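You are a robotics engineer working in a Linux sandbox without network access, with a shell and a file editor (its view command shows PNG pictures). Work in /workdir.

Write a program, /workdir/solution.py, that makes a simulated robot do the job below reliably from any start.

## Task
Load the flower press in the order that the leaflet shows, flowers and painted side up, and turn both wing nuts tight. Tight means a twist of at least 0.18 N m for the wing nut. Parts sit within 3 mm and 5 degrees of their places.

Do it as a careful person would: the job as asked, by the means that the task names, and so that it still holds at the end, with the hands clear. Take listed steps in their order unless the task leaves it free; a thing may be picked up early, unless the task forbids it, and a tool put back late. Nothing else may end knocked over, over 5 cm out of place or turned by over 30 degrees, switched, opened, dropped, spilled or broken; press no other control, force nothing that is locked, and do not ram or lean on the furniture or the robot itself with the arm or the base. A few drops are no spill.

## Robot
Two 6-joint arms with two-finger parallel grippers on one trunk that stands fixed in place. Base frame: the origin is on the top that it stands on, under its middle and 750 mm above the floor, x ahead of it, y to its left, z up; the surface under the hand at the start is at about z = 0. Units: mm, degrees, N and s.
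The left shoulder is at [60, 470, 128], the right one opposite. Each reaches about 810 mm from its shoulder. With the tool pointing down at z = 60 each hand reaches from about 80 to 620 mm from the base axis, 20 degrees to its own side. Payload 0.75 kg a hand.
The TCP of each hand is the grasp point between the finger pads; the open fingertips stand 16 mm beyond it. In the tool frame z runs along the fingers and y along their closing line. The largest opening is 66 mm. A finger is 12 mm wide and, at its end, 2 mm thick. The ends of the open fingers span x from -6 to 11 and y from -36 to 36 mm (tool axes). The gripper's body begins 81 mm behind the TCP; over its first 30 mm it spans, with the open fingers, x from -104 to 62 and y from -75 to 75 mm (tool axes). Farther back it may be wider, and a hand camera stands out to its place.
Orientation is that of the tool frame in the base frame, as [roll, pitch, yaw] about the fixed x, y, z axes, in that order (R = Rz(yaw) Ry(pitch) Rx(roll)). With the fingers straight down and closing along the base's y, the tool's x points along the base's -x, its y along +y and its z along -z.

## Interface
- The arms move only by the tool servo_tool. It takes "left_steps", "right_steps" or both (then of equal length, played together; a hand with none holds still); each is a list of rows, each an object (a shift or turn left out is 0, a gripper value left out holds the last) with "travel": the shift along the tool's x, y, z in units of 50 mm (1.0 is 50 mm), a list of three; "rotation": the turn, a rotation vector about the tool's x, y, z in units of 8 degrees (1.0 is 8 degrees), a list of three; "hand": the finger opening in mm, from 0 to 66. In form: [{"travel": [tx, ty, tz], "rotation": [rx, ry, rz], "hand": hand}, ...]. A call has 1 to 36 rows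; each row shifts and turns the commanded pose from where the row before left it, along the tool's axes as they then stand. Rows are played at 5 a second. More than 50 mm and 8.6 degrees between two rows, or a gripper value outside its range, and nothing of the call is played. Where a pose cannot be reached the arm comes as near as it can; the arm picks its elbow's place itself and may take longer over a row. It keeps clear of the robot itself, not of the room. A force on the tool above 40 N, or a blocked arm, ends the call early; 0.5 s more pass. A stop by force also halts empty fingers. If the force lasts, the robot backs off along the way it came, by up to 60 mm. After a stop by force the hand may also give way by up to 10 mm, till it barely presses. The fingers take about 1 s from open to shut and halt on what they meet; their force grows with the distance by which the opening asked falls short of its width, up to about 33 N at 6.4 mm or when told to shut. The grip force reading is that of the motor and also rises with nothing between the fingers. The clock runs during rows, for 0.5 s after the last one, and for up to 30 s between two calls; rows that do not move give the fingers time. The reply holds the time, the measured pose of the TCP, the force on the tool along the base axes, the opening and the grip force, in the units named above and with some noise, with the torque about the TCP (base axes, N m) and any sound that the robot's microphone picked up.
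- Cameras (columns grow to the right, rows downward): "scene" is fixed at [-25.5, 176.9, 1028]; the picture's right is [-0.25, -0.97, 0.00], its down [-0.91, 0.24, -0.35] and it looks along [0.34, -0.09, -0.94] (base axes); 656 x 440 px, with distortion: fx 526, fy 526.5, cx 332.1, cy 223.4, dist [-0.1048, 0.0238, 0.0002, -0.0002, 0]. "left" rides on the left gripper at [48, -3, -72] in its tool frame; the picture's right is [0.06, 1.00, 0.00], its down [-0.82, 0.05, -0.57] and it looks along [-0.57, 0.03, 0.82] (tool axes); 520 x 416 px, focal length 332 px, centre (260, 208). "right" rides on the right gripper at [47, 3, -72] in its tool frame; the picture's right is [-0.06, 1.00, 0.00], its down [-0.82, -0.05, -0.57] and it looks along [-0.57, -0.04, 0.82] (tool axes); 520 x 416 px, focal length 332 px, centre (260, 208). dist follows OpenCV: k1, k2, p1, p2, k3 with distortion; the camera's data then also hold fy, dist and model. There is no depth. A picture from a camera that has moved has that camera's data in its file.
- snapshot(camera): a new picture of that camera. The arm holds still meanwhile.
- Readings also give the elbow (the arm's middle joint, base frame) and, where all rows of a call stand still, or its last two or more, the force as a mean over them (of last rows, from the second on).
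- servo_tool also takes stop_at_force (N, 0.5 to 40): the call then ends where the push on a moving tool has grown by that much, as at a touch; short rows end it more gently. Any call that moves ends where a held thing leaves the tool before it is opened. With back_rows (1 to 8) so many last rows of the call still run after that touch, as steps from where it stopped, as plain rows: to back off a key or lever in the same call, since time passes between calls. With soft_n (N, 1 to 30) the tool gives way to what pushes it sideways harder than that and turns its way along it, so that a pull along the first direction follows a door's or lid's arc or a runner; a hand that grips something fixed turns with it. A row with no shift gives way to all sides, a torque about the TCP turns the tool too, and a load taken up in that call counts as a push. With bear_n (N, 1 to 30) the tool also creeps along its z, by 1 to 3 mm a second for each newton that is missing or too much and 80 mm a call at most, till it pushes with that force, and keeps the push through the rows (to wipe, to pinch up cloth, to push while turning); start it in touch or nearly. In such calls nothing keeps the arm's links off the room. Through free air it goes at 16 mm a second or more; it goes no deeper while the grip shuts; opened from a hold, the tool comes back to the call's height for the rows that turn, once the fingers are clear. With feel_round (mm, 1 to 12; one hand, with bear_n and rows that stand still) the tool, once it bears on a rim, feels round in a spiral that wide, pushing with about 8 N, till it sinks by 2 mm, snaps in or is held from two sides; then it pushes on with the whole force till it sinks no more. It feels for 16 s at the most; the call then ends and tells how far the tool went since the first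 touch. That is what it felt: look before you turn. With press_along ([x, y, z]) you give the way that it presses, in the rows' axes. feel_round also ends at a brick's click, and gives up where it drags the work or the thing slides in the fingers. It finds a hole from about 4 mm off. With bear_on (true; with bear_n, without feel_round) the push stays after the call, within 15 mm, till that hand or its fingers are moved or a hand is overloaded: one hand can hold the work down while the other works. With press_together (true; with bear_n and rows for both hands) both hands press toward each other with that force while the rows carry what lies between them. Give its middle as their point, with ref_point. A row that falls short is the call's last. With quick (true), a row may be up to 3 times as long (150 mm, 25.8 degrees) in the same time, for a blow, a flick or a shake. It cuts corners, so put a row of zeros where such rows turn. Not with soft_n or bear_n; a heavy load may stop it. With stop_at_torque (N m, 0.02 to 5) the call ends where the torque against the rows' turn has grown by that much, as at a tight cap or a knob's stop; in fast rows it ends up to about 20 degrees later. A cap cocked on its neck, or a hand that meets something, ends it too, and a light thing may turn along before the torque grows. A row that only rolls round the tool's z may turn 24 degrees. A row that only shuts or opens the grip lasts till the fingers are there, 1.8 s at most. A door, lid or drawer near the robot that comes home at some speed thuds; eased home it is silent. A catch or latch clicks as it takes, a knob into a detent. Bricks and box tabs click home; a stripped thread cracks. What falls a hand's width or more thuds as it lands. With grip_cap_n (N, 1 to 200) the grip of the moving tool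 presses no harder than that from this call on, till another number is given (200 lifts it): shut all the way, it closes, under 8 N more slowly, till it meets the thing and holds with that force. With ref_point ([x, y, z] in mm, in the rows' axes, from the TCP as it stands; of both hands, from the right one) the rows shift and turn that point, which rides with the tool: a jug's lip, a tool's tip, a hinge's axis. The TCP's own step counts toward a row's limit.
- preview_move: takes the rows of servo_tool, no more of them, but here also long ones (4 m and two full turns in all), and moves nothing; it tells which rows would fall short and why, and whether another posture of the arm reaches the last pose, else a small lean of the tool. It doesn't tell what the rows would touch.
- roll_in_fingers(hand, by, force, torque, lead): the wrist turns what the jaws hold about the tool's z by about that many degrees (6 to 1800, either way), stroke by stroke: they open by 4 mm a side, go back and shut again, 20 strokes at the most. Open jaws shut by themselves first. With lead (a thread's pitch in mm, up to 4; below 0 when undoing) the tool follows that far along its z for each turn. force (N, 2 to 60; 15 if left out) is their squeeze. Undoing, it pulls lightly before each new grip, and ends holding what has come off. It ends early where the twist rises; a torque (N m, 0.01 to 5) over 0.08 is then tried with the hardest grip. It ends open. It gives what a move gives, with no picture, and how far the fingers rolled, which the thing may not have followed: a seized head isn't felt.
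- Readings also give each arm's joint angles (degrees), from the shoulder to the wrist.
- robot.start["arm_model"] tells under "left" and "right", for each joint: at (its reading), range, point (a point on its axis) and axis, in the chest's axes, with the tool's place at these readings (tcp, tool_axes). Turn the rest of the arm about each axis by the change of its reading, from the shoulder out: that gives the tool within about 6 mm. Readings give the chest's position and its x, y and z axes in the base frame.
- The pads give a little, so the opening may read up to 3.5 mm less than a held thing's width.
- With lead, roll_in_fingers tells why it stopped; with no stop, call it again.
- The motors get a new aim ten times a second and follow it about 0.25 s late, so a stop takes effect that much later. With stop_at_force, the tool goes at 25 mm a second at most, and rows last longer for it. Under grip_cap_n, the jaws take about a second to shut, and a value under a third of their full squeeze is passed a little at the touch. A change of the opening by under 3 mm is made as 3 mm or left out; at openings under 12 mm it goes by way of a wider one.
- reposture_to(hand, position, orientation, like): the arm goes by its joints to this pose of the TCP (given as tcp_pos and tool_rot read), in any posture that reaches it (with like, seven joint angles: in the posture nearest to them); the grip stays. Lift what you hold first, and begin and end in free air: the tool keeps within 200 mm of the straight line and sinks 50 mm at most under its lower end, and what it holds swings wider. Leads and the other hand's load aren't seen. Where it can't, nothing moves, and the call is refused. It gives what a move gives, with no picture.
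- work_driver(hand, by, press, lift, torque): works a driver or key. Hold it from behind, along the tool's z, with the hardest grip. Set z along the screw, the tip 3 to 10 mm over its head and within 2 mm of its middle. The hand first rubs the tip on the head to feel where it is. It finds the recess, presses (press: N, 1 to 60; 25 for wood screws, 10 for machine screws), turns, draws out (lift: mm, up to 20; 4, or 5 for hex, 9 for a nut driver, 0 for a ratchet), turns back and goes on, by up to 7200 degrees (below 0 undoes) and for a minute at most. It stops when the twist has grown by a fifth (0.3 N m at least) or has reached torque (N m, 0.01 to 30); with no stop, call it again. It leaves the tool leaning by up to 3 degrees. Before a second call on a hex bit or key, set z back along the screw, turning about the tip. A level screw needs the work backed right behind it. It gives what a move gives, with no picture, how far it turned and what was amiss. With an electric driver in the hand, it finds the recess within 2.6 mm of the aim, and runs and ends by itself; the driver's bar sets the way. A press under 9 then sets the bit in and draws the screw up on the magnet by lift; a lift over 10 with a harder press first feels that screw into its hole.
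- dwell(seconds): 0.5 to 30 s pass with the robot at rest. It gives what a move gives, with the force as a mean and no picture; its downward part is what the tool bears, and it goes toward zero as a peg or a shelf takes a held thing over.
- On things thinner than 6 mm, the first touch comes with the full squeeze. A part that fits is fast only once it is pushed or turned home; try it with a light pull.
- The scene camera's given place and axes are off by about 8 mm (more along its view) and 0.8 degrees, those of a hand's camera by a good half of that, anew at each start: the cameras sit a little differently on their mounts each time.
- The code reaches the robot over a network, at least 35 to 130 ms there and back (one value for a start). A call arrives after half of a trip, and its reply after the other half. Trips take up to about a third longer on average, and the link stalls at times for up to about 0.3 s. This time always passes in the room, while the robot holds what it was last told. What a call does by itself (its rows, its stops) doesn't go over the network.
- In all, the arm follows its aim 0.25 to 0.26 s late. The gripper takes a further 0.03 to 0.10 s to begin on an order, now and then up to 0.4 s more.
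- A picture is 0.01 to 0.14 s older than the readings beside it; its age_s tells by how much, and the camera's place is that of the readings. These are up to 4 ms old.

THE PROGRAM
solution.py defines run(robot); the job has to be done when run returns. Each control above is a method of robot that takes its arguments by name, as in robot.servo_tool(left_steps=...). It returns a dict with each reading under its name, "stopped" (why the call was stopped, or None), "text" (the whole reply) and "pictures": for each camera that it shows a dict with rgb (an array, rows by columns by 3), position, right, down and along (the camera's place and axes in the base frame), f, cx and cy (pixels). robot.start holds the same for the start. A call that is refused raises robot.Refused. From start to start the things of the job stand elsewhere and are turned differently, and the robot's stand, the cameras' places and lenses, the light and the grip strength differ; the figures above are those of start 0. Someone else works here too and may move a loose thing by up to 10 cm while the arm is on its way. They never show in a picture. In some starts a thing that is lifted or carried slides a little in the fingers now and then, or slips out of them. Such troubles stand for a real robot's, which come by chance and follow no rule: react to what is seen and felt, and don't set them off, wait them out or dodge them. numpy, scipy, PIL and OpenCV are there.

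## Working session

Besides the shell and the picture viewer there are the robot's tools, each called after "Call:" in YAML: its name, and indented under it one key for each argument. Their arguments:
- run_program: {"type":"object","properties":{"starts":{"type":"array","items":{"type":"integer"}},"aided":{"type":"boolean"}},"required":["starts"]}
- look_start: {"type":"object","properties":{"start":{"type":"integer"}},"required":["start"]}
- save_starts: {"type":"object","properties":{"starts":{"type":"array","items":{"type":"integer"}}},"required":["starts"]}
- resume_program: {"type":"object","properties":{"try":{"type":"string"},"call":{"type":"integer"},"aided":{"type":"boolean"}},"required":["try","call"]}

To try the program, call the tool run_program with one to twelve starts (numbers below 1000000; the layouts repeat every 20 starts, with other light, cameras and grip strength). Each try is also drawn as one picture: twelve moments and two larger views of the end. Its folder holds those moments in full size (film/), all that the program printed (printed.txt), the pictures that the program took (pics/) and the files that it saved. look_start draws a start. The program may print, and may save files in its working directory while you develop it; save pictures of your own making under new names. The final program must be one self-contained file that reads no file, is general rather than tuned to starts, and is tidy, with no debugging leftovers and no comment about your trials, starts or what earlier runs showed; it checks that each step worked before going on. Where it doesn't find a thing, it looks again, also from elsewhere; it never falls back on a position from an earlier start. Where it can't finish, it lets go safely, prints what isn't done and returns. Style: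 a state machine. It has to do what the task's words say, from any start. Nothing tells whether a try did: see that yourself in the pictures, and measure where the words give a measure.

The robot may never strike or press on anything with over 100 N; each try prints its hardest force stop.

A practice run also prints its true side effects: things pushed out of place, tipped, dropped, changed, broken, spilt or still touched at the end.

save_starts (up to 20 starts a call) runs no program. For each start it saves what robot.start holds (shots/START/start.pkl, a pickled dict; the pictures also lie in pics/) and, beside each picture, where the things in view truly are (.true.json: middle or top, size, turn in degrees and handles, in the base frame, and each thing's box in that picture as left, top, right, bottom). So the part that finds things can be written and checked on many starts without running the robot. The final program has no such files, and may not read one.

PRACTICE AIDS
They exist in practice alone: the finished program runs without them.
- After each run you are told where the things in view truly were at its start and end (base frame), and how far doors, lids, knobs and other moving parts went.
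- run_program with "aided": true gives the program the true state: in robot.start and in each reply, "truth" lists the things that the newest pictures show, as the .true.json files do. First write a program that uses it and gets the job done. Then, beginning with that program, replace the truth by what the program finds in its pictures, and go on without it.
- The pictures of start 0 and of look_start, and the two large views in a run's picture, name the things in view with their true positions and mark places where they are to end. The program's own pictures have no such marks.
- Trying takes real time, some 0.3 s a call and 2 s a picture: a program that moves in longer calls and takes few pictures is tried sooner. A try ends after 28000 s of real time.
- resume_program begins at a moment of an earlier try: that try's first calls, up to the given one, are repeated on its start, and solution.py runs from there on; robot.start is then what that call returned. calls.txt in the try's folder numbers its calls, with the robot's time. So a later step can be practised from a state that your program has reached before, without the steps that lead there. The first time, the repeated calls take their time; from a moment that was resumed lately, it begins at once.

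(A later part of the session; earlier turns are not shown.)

```bash
cd /workdir; for d in runs/047_*; do echo == $d; grep -vE "^STATE|leaflet" $d/out.txt | sed 's/np.float64//g' | cut -c1-200; done
```

```text
== runs/047_start29
PEG soft 0 held [ 1.88 -0.36  7.89] F -2.0 w 20.9 20.9 20.4 moved [-1.41 -0.59 -0.21] dt 5.5 ([304.0, -425.0, 15.0], -93.0, 0)
BOLT 0.6 ((0.0), (0.0)) miss [ 1.73 -1.69] sunk [((7.4), -0.6, 19.7)] fit 0.79 [ 0.84  0.19  8.54  0.46 -2.49] ([200.0, 4.0, 76.0], -115.0, 1)
BOLT 0.0 ((0.0), (0.0)) miss [0.25 0.83] sunk [((1.7), 5.9, 19.7), ((1.8), 7.7, 19.7)] fit 0.8 [ 1.07  0.24  8.   -0.28 -1.87] ([199.0, 6.0, 82.0], -115.0, 1)
BOLT 1.3 ((-0.0), (-0.0)) miss [ 0.51 -0.26] sunk [((6.9), -0.7, 19.7)] fit 0.79 [ 1.03  0.22  7.96 -0.9  -2.15] ([198.0, 3.0, 77.0], -116.0, 2)
BOLT 1.3 ((-0.0), (-0.0)) miss [ 0.57 -0.13] sunk [((7.4), 1.6, 19.7)] fit 0.79 [ 0.93  0.26  8.14 -1.13 -2.38] ([199.0, 4.0, 76.0], -116.0, 2)
BOLT 0.0 ((-0.0), (0.0)) miss [-0.38  0.58] sunk [((1.2), 5.6, 19.7), ((8.1), 2.5, 19.7)] fit 0.83 [ 1.17  0.15  8.87  0.31 -1.56] ([198.0, 3.0, 74.0], -116.0, 1)
BOLT 0.6 ((-0.0), (-0.0)) miss [-0.41  0.15] sunk [((8.6), -1.3, 19.7)] fit 0.83 [ 1.21  0.14  8.75  0.44 -1.7 ] ([198.0, 3.0, 74.0], -116.0, 1)
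BOLT 0.0 ((-0.0), (-1.2)) miss [-0.73 -1.16] sunk [((1.7), 2.5, 19.7), ((8.6), 0.4, 19.7)] fit 0.82 [ 1.17  0.13  8.84  0.68 -1.97] ([197.0, 3.0, 75.0], -116.0, 1)
BOLT 0.6 ((-1.2), (0.0)) miss [-1.07  1.09] sunk [((4.8), 0.9, 19.7)] fit 0.86 [  1.67   0.16   6.45  -3.9  -27.8 ] ([197.0, 5.0, 81.0], -117.0, 24)
T the washer has slipped out
FLAT not seen [([248.0, -425.0, 15.0], -91.0, 0), ([48.0, -31.0, 10.0], -168.0, 90)]
PEG soft 0 held [3.21 0.37 8.68] F 4.4 w 20.6 20.2 19.7 moved [-1.24  0.31 -0.19] dt 5.5 ([250.0, -424.0, 15.0], -98.0, 0)
PEG cap 0 held [ 5.51 -0.78  8.79] F -3.1 w 19.9 19.9 19.7 moved [-0.55 -0.26 -0.34] dt 3.5 ([249.0, -423.0, 15.0], -99.0, 0)
PEG full 0 held [3.63 0.14 8.74] F 0.8 w 19.7 19.7 19.7 moved [-0.03 -0.11 -0.08] dt 1.6 ([249.0, -424.0, 15.0], -100.0, 0)
PEG soft 1.5 held [ 3.61 -2.17  8.63] F -2.3 w 20.2 20.2 19.7 moved [-0.43 -1.37 -0.2 ] dt 5.7 ([250.0, -423.0, 15.0], -98.0, 0)
PEG cap 1.5 held [ 2.94 -1.45  8.52] F 1.7 w 19.9 19.9 19.7 moved [-0.09 -0.34 -0.08] dt 3.9 ([249.0, -423.0, 15.0], -97.0, 0)
PEG full 1.5 held [ 1.46 -2.28  8.64] F -0.2 w 19.4 19.4 19.4 moved [-0.05 -0.23 -0.  ] dt 1.6 ([249.0, -422.0, 15.0], -98.0, 0)
PEG soft -1.5 held [3.72 1.6  8.51] F 3.5 w 20.2 20.2 19.7 moved [ 0.09  0.32 -0.02] dt 6.1 ([250.0, -425.0, 15.0], -98.0, 0)
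PEG cap -1.5 held [3.52 1.4  8.7 ] F -3.5 w 20.2 20.2 19.7 moved [-0.14 -0.44 -0.42] dt 3.6 ([250.0, -426.0, 15.0], -97.0, 0)
PEG full -1.5 held [4.17 1.48 8.75] F -2.0 w 19.7 19.7 19.7 moved [ 0.08  0.11 -0.  ] dt 1.4 ([250.0, -425.0, 15.0], -97.0, 0)
PEG soft 2.5 held [ 2.81 -2.    8.53] F -1.5 w 20.2 20.2 19.7 moved [-0.16  0.37 -0.25] dt 5.7 ([249.0, -422.0, 15.0], -98.0, 0)
PEG cap 2.5 held [ 1.68 -1.88  8.41] F 5.7 w 19.9 19.9 19.7 moved [-1.1   0.29 -0.33] dt 3.9 ([250.0, -422.0, 15.0], -98.0, 0)
PEG full 2.5 held [ 5.39 -3.27  8.66] F 2.3 w 19.7 19.7 19.7 moved [-0.01 -0.41 -0.1 ] dt 1.5 ([250.0, -421.0, 15.0], -98.0, 0)
PEG soft -2.5 held [3.19 1.9  8.6 ] F -2.2 w 19.9 19.9 19.7 moved [ 0.56  0.4  -0.14] dt 5.7 ([251.0, -425.0, 15.0], -97.0, 0)
PEG cap -2.5 held [2.47 2.79 8.72] F 4.9 w 19.9 19.9 19.7 moved [-0.65  0.64 -0.15] dt 3.9 ([251.0, -426.0, 15.0], -97.0, 0)
PEG full -2.5 held [5.17 1.97 9.37] F -4.1 w 19.7 19.7 19.7 moved [-0.23 -0.09 -0.23] dt 1.6 ([251.0, -426.0, 15.0], -97.0, 0)
PEG soft 3.5 held [ 2.73 -3.82  8.45] F 0.6 w 19.9 19.9 19.7 moved [ 1.09 -0.43 -0.48] dt 5.7 ([249.0, -421.0, 15.0], -98.0, 0)
PEG cap 3.5 held [ 3.36 -4.55  8.57] F 2.7 w 19.9 19.9 19.7 moved [-0.02  0.6  -0.1 ] dt 3.7 ([249.0, -419.0, 15.0], -98.0, 0)
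PEG full 3.5 held [ 3.49 -2.59  8.68] F -2.6 w 19.7 19.7 19.7 moved [ 0.02 -0.41 -0.14] dt 1.6 ([249.0, -422.0, 15.0], -98.0, 0)
PEG soft -3.5 held [1.98 1.91 8.69] F -1.7 w 20.2 20.2 19.7 moved [-1.19  0.13 -0.59] dt 5.6 ([251.0, -426.0, 15.0], -98.0, 0)
PEG cap -3.5 held [3.26 3.56 8.78] F 0.0 w 19.9 19.9 19.7 moved [-0.94  0.22 -0.3 ] dt 3.7 ([252.0, -427.0, 15.0], -98.0, 0)
PEG full -3.5 held [3.05 2.56 8.67] F -2.8 w 19.4 19.4 19.4 moved [-0.24  0.34 -0.18] dt 1.5 ([252.0, -426.0, 15.0], -97.0, 0)
== runs/047_start32
PEG soft 0 held [ 3.04 -1.05  7.95] F -0.6 w 21.4 21.4 21.1 moved [ 1.1  -1.22  0.29] dt 5.6 ([301.0, -450.0, 15.0], -91.0, 0)
BOLT 0.6 ((-0.0), (-0.0)) miss [0.32 0.3 ] sunk [((1.9), 3.2, 21.1), ((2.7), 2.9, 21.1)] fit 0.72 [  2.    -0.08   8.16  -0.47 -10.96] ([205.0, -3.0, 82.0], -91.0, 7)
BOLT 0.0 ((0.0), (0.0)) miss [0.66 0.51] sunk [((4.8), 2.8, 20.7)] fit 0.81 [  2.44  -0.11   7.6   -1.18 -17.33] ([207.0, -3.0, 79.0], -93.0, 2)
BOLT 1.3 ((-0.0), (0.0)) miss [-1.08 -0.37] sunk [((8.5), 0.1, 19.5)] fit 0.67 [  2.87   0.14   5.26  -1.11 -24.87] ([207.0, -4.0, 76.0], -102.0, 19)
BOLT 0.6 ((0.0), (0.0)) miss [-0.03  0.01] sunk [((8.0), 3.2, 19.5)] fit 0.76 [  2.88   0.13   5.29  -0.87 -26.56] ([207.0, -5.0, 75.0], -103.0, 10)
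BOLT 1.3 ((0.0), (0.0)) miss [0.82 1.44] sunk [((6.0), 0.5, 19.5)] fit 0.83 [  2.34   0.17   5.85  -2.33 -29.12] ([207.0, -5.0, 78.0], -102.0, 15)
BOLT 0.0 ((-0.0), (-0.0)) miss [0.08 0.25] sunk [((5.3), 0.1, 19.5)] fit 0.86 [  3.02   0.16   5.01  -2.06 -28.6 ] ([206.0, -4.0, 78.0], -103.0, 12)
BOLT 0.6 ((1.2), (0.0)) miss [1.26 0.16] sunk [((5.6), 3.2, 19.5)] fit 0.8 [  2.31   0.1    5.88   0.2  -30.43] ([207.0, -4.0, 78.0], -103.0, 10)
BOLT 0.0 ((-0.0), (-1.2)) miss [-0.4  -0.68] sunk [((3.2), 3.5, 19.5), ((4.8), 5.7, 19.5)] fit 0.88 [  2.33   0.     5.12   4.36 -17.99] ([206.0, -4.0, 79.0], -102.0, 25)
BOLT 1.3 ((0.0), (1.2)) miss [0.2  1.22] sunk [((6.6), 1.2, 18.3)] fit 0.77 [  3.98   0.14   4.01  -4.15 -57.5 ] ([206.0, -4.0, 78.0], -99.0, 30)
BOLT 1.3 ((2.2), (0.0)) miss [ 1.59 -0.6 ] sunk [((5.8), 0.6, 5.1)] fit 0.29 [  5.37  -0.03   5.26  -0.45 -66.97] None
FLAT not seen [([193.0, 1.0, 26.0], 177.0, 90)]
PEG soft 0 held [3.1  0.03 7.68] F -1.0 w 21.1 21.1 20.7 moved [ 0.56 -0.55 -0.01] dt 5.9 ([245.0, -450.0, 15.0], -91.0, 0)
PEG cap 0 held [2.15 0.09 7.13] F -3.2 w 21.4 21.4 20.7 moved [-0.33  0.38 -0.19] dt 3.6 ([246.0, -449.0, 15.0], -91.0, 0)
PEG full 0 held [ 1.97 -0.09  8.  ] F -0.8 w 20.7 20.7 20.7 moved [-0.3  -0.04  0.  ] dt 1.4 ([246.0, -449.0, 15.0], -91.0, 0)
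PEG soft 1.5 held [ 4.39 -2.92  8.54] F -5.1 w 21.4 21.4 21.1 moved [-0.01 -0.81 -1.1 ] dt 5.6 ([245.0, -447.0, 16.0], -91.0, 0)
PEG cap 1.5 held [ 0.61 -0.52  6.7 ] F 2.2 w 21.1 21.1 20.7 moved [-0.7   0.82 -0.41] dt 3.8 ([246.0, -448.0, 15.0], -92.0, 0)
PEG full 1.5 held [ 2.03 -1.55  7.42] F -0.8 w 20.3 20.3 20.3 moved [-0.17  0.58 -0.1 ] dt 1.6 ([245.0, -447.0, 15.0], -98.0, 0)
PEG soft -1.5 held [3.06 1.15 7.79] F -3.0 w 20.7 20.3 19.9 moved [-1.55  1.35 -1.08] dt 5.6 ([246.0, -449.0, 16.0], -105.0, 0)
PEG cap -1.5 held [2.27 0.81 7.72] F -2.0 w 19.9 19.9 19.9 moved [-0.09 -0.   -0.19] dt 3.5 ([247.0, -450.0, 15.0], -106.0, 0)
PEG full -1.5 held [2.47 0.99 7.99] F -2.6 w 19.5 19.5 19.5 moved [-0.31  0.07 -0.1 ] dt 1.4 ([247.0, -450.0, 15.0], -106.0, 0)
PEG soft 2.5 held [ 3.74 -2.26  8.21] F -4.4 w 20.3 20.3 19.9 moved [-0.04  0.39 -0.39] dt 5.6 ([246.0, -446.0, 15.0], -106.0, 0)
PEG cap 2.5 held [ 1.81 -3.09  7.11] F -0.9 w 19.9 19.9 19.5 moved [-0.04 -0.51 -0.3 ] dt 3.6 ([246.0, -446.0, 15.0], -106.0, 0)
PEG full 2.5 held [ 3.01 -3.07  7.91] F -1.6 w 19.5 19.5 19.5 moved [-0.12  0.19  0.01] dt 1.4 ([246.0, -446.0, 15.0], -106.0, 0)
PEG soft -2.5 held [2.38 1.89 7.39] F -1.8 w 19.9 19.9 19.9 moved [-1.92  0.11 -0.18] dt 5.8 ([248.0, -451.0, 15.0], -106.0, 0)
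PEG cap -2.5 held [1.75 1.81 7.91] F -0.2 w 19.9 19.9 19.5 moved [-0.64 -0.46 -0.2 ] dt 3.7 ([248.0, -451.0, 15.0], -106.0, 0)
PEG full -2.5 held [2.87 2.74 7.81] F -2.6 w 19.1 19.1 19.1 moved [-0.17  0.7  -0.09] dt 1.4 ([248.0, -451.0, 15.0], -106.0, 0)
PEG soft 3.5 held [ 1.02 -3.54  7.53] F -1.6 w 20.3 20.3 19.5 moved [-1.85  0.4  -0.81] dt 5.5 ([249.0, -445.0, 16.0], -105.0, 0)
PEG cap 3.5 held [ 3.27 -3.74  8.15] F -3.6 w 19.9 19.9 19.9 moved [-0.21  0.08 -0.3 ] dt 3.6 ([249.0, -445.0, 15.0], -106.0, 0)
PEG full 3.5 held [ 1.51 -4.    7.51] F -2.7 w 19.1 19.1 19.1 moved [-0.18 -0.12 -0.2 ] dt 1.6 ([249.0, -445.0, 15.0], -106.0, 0)
PEG soft -3.5 held [2.44 1.99 7.32] F -2.1 w 20.3 20.3 19.5 moved [-0.36 -0.23 -0.39] dt 5.6 ([249.0, -451.0, 15.0], -106.0, 0)
PEG cap -3.5 held [2.77 2.74 7.7 ] F -1.7 w 19.9 19.9 19.5 moved [-1.04 -0.51 -0.29] dt 3.6 ([250.0, -452.0, 15.0], -106.0, 0)
PEG full -3.5 held [4.21 2.99 8.65] F -3.0 w 19.1 19.1 19.1 moved [-0.34  0.36 -0.29] dt 1.6 ([250.0, -451.0, 15.0], -106.0, 0)
== runs/047_start33
PEG soft 0 held [ 1.64 -0.19  7.21] F -2.9 w 21.0 20.2 19.6 moved [-0.78 -1.31 -0.79] dt 5.6 ([247.0, -351.0, 15.0], -80.0, 0)
BOLT 0.6 ((-0.0), (0.0)) miss [ 0.58 -0.11] sunk [((5.3), -0.2, 19.6)] fit 0.78 [ 1.73 -0.09  8.69 -0.57 -2.14] ([200.0, 0.0, 79.0], -108.0, 1)
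BOLT 0.0 ((-0.0), (-0.0)) miss [0.21 0.02] sunk [((2.9), 0.2, 19.6), ((7.8), 0.6, 19.6)] fit 0.74 [ 1.87 -0.05  8.43 -0.36 -1.75] ([200.0, 1.0, 76.0], -108.0, 1)
BOLT 1.3 ((-0.0), (0.0)) miss [-0.48 -0.3 ] sunk [((3.6), 1.1, 19.6), ((13.1), 0.2, 19.6)] fit 0.81 [ 1.86 -0.03  8.41 -0.48 -1.91] ([199.0, -1.0, 71.0], -108.0, 1)
BOLT 1.3 ((-0.0), (-0.0)) miss [-0.1   0.52] sunk [((6.9), -1.7, 19.6)] fit 0.77 [ 1.9  -0.09  8.37 -0.19 -1.75] ([199.0, -1.0, 78.0], -108.0, 1)
BOLT 0.0 ((-0.0), (0.0)) miss [-0.62 -0.41] sunk [((2.6), 4.6, 19.6), ((3.5), 5.9, 19.6)] fit 0.79 [ 1.85 -0.11  8.19  0.64 -7.33] ([197.0, -2.0, 82.0], -107.0, 4)
BOLT 0.6 ((0.0), (0.0)) miss [0.05 0.38] sunk [((3.2), 4.4, 19.6), ((7.6), 0.2, 19.6)] fit 0.79 [ 1.95 -0.09  7.88  0.7  -6.71] ([198.0, -2.0, 77.0], -108.0, 1)
BOLT 1.3 ((-1.2), (0.0)) miss [-0.33 -0.35] sunk [((3.0), 2.6, 19.6), ((11.7), 4.6, 5.0)] fit 0.29 [ 1.51 -0.34  8.74  3.26  2.57] None
FLAT not seen [([51.0, 36.0, 1.0], 161.0, 0), ([302.0, -350.0, 15.0], -90.0, 0)]
PEG soft 0 held [3.76 0.74 7.55] F -0.2 w 20.2 20.2 19.9 moved [-1.38  0.78  0.11] dt 5.9 ([303.0, -349.0, 15.0], -87.0, 0)
PEG cap 0 held [ 3.69 -0.31  6.57] F -1.8 w 19.9 19.9 19.6 moved [-0.22 -0.21 -0.09] dt 3.6 ([303.0, -349.0, 15.0], -86.0, 0)
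PEG full 0 held [2.45 0.65 8.03] F -2.1 w 19.6 19.6 19.6 moved [-0.13  0.27 -0.1 ] dt 1.6 ([303.0, -350.0, 15.0], -86.0, 0)
PEG soft 1.5 held [ 1.26 -0.85  6.81] F -3.4 w 20.2 20.2 19.6 moved [-0.6   0.71 -0.2 ] dt 5.6 ([302.0, -348.0, 15.0], -87.0, 0)
PEG cap 1.5 held [ 2.56 -1.98  7.62] F -1.2 w 20.2 20.2 19.6 moved [ 0.22 -0.67 -0.4 ] dt 3.8 ([302.0, -348.0, 15.0], -86.0, 0)
PEG full 1.5 held [ 2.66 -1.71  8.4 ] F -2.0 w 19.6 19.6 19.6 moved [0.02 0.23 0.01] dt 1.6 ([302.0, -348.0, 15.0], -86.0, 0)
PEG soft -1.5 held [3.76 1.41 8.44] F 0.0 w 20.2 20.2 19.6 moved [ 0.68 -0.66  0.51] dt 6.1 ([303.0, -352.0, 15.0], -86.0, 0)
PEG cap -1.5 held [2.78 1.11 7.02] F 0.8 w 20.2 20.2 19.6 moved [0.09 0.49 0.1 ] dt 3.6 ([303.0, -351.0, 15.0], -86.0, 0)
PEG full -1.5 held [1.82 0.57 7.63] F -1.1 w 19.6 19.6 19.6 moved [-0.26  0.32 -0.2 ] dt 1.6 ([303.0, -350.0, 15.0], -86.0, 0)
PEG soft 2.5 held [ 3.45 -1.52  8.03] F -0.6 w 20.2 20.2 19.6 moved [-0.63 -0.3  -0.1 ] dt 5.6 ([302.0, -348.0, 15.0], -86.0, 0)
PEG cap 2.5 held [ 2.98 -2.17  7.86] F -2.3 w 20.2 20.2 19.6 moved [ 0.45 -0.23 -0.1 ] dt 4.0 ([302.0, -348.0, 15.0], -86.0, 0)
PEG full 2.5 held [ 3.55 -2.74  7.99] F -1.0 w 19.6 19.6 19.6 moved [-0.22  0.01 -0.1 ] dt 1.6 ([302.0, -347.0, 15.0], -85.0, 0)
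PEG soft -2.5 held [2.51 2.74 7.12] F -0.9 w 20.2 20.2 19.6 moved [ 0.55  1.81 -0.09] dt 5.6 ([303.0, -351.0, 15.0], -86.0, 0)
PEG cap -2.5 held [2.91 1.74 8.23] F -1.1 w 20.2 20.2 19.6 moved [-0.79 -0.37 -0.28] dt 3.8 ([304.0, -351.0, 15.0], -86.0, 0)
PEG full -2.5 held [3.77 1.15 7.63] F -1.4 w 19.6 19.6 19.6 moved [-0.19 -0.31 -0.2 ] dt 1.8 ([304.0, -351.0, 15.0], -86.0, 0)
PEG soft 3.5 held [ 2.76 -3.09  6.74] F -0.1 w 19.9 19.9 19.6 moved [ 0.45 -0.22  0.02] dt 5.9 ([301.0, -347.0, 15.0], -86.0, 0)
PEG cap 3.5 held [ 2.8  -4.23  8.07] F -0.7 w 20.2 20.2 19.6 moved [-0.86 -1.19 -0.4 ] dt 3.6 ([302.0, -347.0, 15.0], -86.0, 0)
PEG full 3.5 held [ 3.63 -3.78  8.61] F -2.4 w 19.6 19.6 19.6 moved [ 0.02 -0.65 -0.19] dt 1.6 ([302.0, -347.0, 15.0], -85.0, 0)
PEG soft -3.5 held [1.84 3.78 7.45] F -2.1 w 19.9 19.9 19.6 moved [-1.71  0.94 -0.61] dt 5.8 ([306.0, -351.0, 15.0], -86.0, 0)
PEG cap -3.5 held [4.07 3.22 7.34] F -1.6 w 20.2 20.2 19.6 moved [-0.25 -0.12 -0.19] dt 3.6 ([306.0, -352.0, 15.0], -86.0, 0)
PEG full -3.5 held [2.15 3.7  7.72] F -3.0 w 19.6 19.6 19.6 moved [-0.25 -0.12 -0.19] dt 1.6 ([306.0, -352.0, 15.0], -85.0, 0)
== runs/047_start34
PEG soft 0 held [3.94 0.26 7.25] F -0.5 w 21.4 21.4 20.7 moved [0.14 0.65 0.49] dt 5.5 ([289.0, -451.0, 15.0], -95.0, 0)
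BOLT 0.0 ((0.0), (0.0)) miss [ 1.43 -2.32] sunk [((5.4), 0.5, 20.7)] fit 0.81 [ 2.79  0.07  7.79  0.03 -1.41] ([200.0, -4.0, 77.0], -104.0, 1)
BOLT 0.6 ((0.0), (0.0)) miss [ 1.7  -0.75] sunk [((5.8), 0.6, 20.7)] fit 0.85 [ 2.76  0.05  7.87  0.33 -1.61] ([200.0, -5.0, 77.0], -104.0, 1)
BOLT 1.3 ((-0.0), (-0.0)) miss [ 0.25 -0.73] sunk [((6.4), -0.3, 20.7)] fit 0.8 [ 2.55  0.06  8.13  0.08 -2.45] ([199.0, -4.0, 77.0], -104.0, 1)
BOLT 0.6 ((-0.0), (0.0)) miss [0.57 1.48] sunk [((2.6), 2.6, 19.7), ((9.9), -1.1, 19.7)] fit 0.88 [  2.51   0.15   5.55  -3.81 -25.9 ] ([199.0, -4.0, 76.0], -117.0, 23)
BOLT 0.0 ((-0.0), (0.0)) miss [-0.91 -0.61] sunk [((1.7), 4.7, 19.7), ((9.5), 0.8, 17.0)] fit 0.56 [  1.36   0.13   3.25   2.89 -14.16] ([199.0, -4.0, 79.0], -120.0, 41)
BOLT 1.3 ((-0.0), (0.0)) miss [-0.09  0.38] sunk [((7.9), -2.5, 5.1)] fit 0.37 [ -0.56  -0.35   2.27   3.86 -30.28] None
FLAT not seen [([234.0, -447.0, 15.0], -94.0, 0), ([129.0, 68.0, 1.0], 88.0, 0)]
PEG soft 0 held [2.6  0.67 7.7 ] F -2.3 w 21.1 21.1 20.7 moved [ 0.2  -0.73 -0.69] dt 5.7 ([234.0, -448.0, 16.0], -94.0, 0)
PEG cap 0 held [ 4.34 -0.74  7.9 ] F -4.9 w 21.1 21.1 20.7 moved [-0.33  0.17 -0.72] dt 3.4 ([234.0, -446.0, 15.0], -96.0, 0)
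PEG full 0 held [1.71 0.79 6.07] F -0.7 w 20.4 20.4 20.4 moved [-0.27  0.49 -0.1 ] dt 1.6 ([234.0, -447.0, 15.0], -97.0, 0)
PEG soft 1.5 held [ 2.88 -2.08  8.  ] F -3.2 w 20.7 20.1 19.7 moved [-1.11 -1.28 -0.82] dt 5.7 ([235.0, -446.0, 15.0], -105.0, 0)
PEG cap 1.5 held [ 3.5  -1.9   7.37] F 0.1 w 20.1 20.1 19.7 moved [-0.07  0.51  0.  ] dt 3.4 ([234.0, -445.0, 15.0], -105.0, 0)
PEG full 1.5 held [ 2.91 -1.79  7.58] F -3.9 w 19.7 19.7 19.7 moved [-0.13  0.2  -0.01] dt 1.6 ([234.0, -445.0, 15.0], -106.0, 0)
PEG soft -1.5 held [2.59 1.39 7.2 ] F -0.6 w 20.1 20.1 19.7 moved [-1.22  0.94 -1.69] dt 5.9 ([235.0, -448.0, 16.0], -106.0, 0)
PEG cap -1.5 held [3.71 1.83 7.49] F 1.3 w 20.1 20.1 19.7 moved [-0.18 -0.31  0.4 ] dt 3.4 ([235.0, -449.0, 15.0], -105.0, 0)
PEG full -1.5 held [2.51 0.74 7.51] F -0.8 w 19.7 19.7 19.7 moved [-0.14  0.3  -0.  ] dt 1.7 ([235.0, -447.0, 15.0], -106.0, 0)
PEG soft 2.5 held [ 3.14 -2.33  7.71] F -0.1 w 20.1 20.1 19.7 moved [-1.42 -0.83 -2.19] dt 5.9 ([236.0, -445.0, 17.0], -106.0, 0)
PEG cap 2.5 held [ 4.29 -2.58  8.41] F -4.5 w 20.1 20.1 19.7 moved [-0.56 -0.44 -0.02] dt 3.5 ([235.0, -445.0, 15.0], -106.0, 0)
PEG full 2.5 held [ 2.07 -1.84  7.97] F -1.7 w 19.4 19.4 19.4 moved [-0.21  0.08 -0.1 ] dt 1.6 ([235.0, -445.0, 15.0], -106.0, 0)
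PEG soft -2.5 held [2.84 1.56 7.99] F -2.1 w 20.1 20.1 19.7 moved [-1.14  0.09 -0.2 ] dt 5.6 ([236.0, -448.0, 15.0], -105.0, 0)
PEG cap -2.5 held [2.6  1.84 7.68] F 0.0 w 20.1 20.1 19.7 moved [-0.14  0.3  -0.11] dt 3.4 ([237.0, -448.0, 15.0], -106.0, 0)
PEG full -2.5 held [2.17 3.45 6.67] F -0.1 w 19.4 19.4 19.4 moved [-0.26 -0.16 -0.09] dt 1.7 ([237.0, -450.0, 15.0], -106.0, 0)
PEG soft 3.5 held [ 1.17 -3.2   6.67] F 1.6 w 20.1 20.1 19.7 moved [-1.38 -0.04  0.8 ] dt 6.3 ([237.0, -443.0, 15.0], -106.0, 0)
PEG cap 3.5 held [ 4.51 -4.51  8.77] F -2.9 w 20.1 20.1 19.7 moved [ 0.18 -0.14 -0.03] dt 3.5 ([237.0, -443.0, 15.0], -107.0, 0)
PEG full 3.5 held [ 3.05 -2.86  8.32] F -2.4 w 19.4 19.4 19.4 moved [-0.02  0.1  -0.1 ] dt 1.6 ([237.0, -444.0, 15.0], -106.0, 0)
PEG soft -3.5 held [2.64 4.06 7.57] F -1.6 w 20.1 20.1 19.7 moved [-0.27 -0.32 -1.15] dt 5.7 ([238.0, -451.0, 16.0], -106.0, 0)
PEG cap -3.5 held [2.87 2.16 7.19] F -2.4 w 20.1 20.1 19.7 moved [-0.51  0.24 -0.61] dt 3.2 ([238.0, -449.0, 15.0], -106.0, 0)
PEG full -3.5 held [3.36 3.06 7.99] F -4.1 w 19.4 19.4 19.4 moved [-0.24  0.29 -0.31] dt 1.6 ([238.0, -449.0, 15.0], -106.0, 0)
```

```bash
cd /workdir; ls; wc -l src/*.py; cat build.sh
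```

```text
__pycache__
build.sh
cal0.pkl
cal1.py
cal2.py
cal3.pkl
cal3.py
cal6.pkl
calb0.pkl
calb3.pkl
calb6.pkl
col.py
colours.pkl
dev.py
e1.py
e2.py
ex2.py
ex3.py
exp1.py
fing.py
fing2.py
hk.py
lib.py
mont.py
moves.pkl
nx.py
off.py
old
pics
platecols.pkl
plateviews.pkl
pm.py
press.py
ringviews.pkl
runs
sag.pkl
shots
small0.pkl
small1.pkl
small10.pkl
small11.pkl
small12.pkl
small15.pkl
small16.pkl
small9.pkl
solution.py
src
start0
sub.py
t1.py
t10.py
t11.py
t12.py
t13.py
t14.py
t15.py
t16.py
t17.py
t18.py
t19.py
t2.py
t20.py
t21.py
t22.py
t23.py
t24.py
t3.py
t30.py
t31.py
t32.py
t33.py
t34.py
t35.py
t4.py
t40.py
t41.py
t42.py
t43.py
t44.py
t45.py
t46.py
t47.py
t48.py
t49.py
t5.py
t50.py
t51.py
t52.py
t53.py
t54.py
t55.py
t56.py
t57.py
t6.py
t7.py
t8.py
t9.py
v
vis0.py
   225 src/a_head.py
   596 src/b_view.py
   326 src/c_arm.py
   113 src/d_hand.py
   160 src/e_job.py
   164 src/f_plates.py
   221 src/g_nuts.py
   196 src/h_states.py
  2001 total
#!/bin/bash
cd /workdir; cat src/*.py > press.py
```

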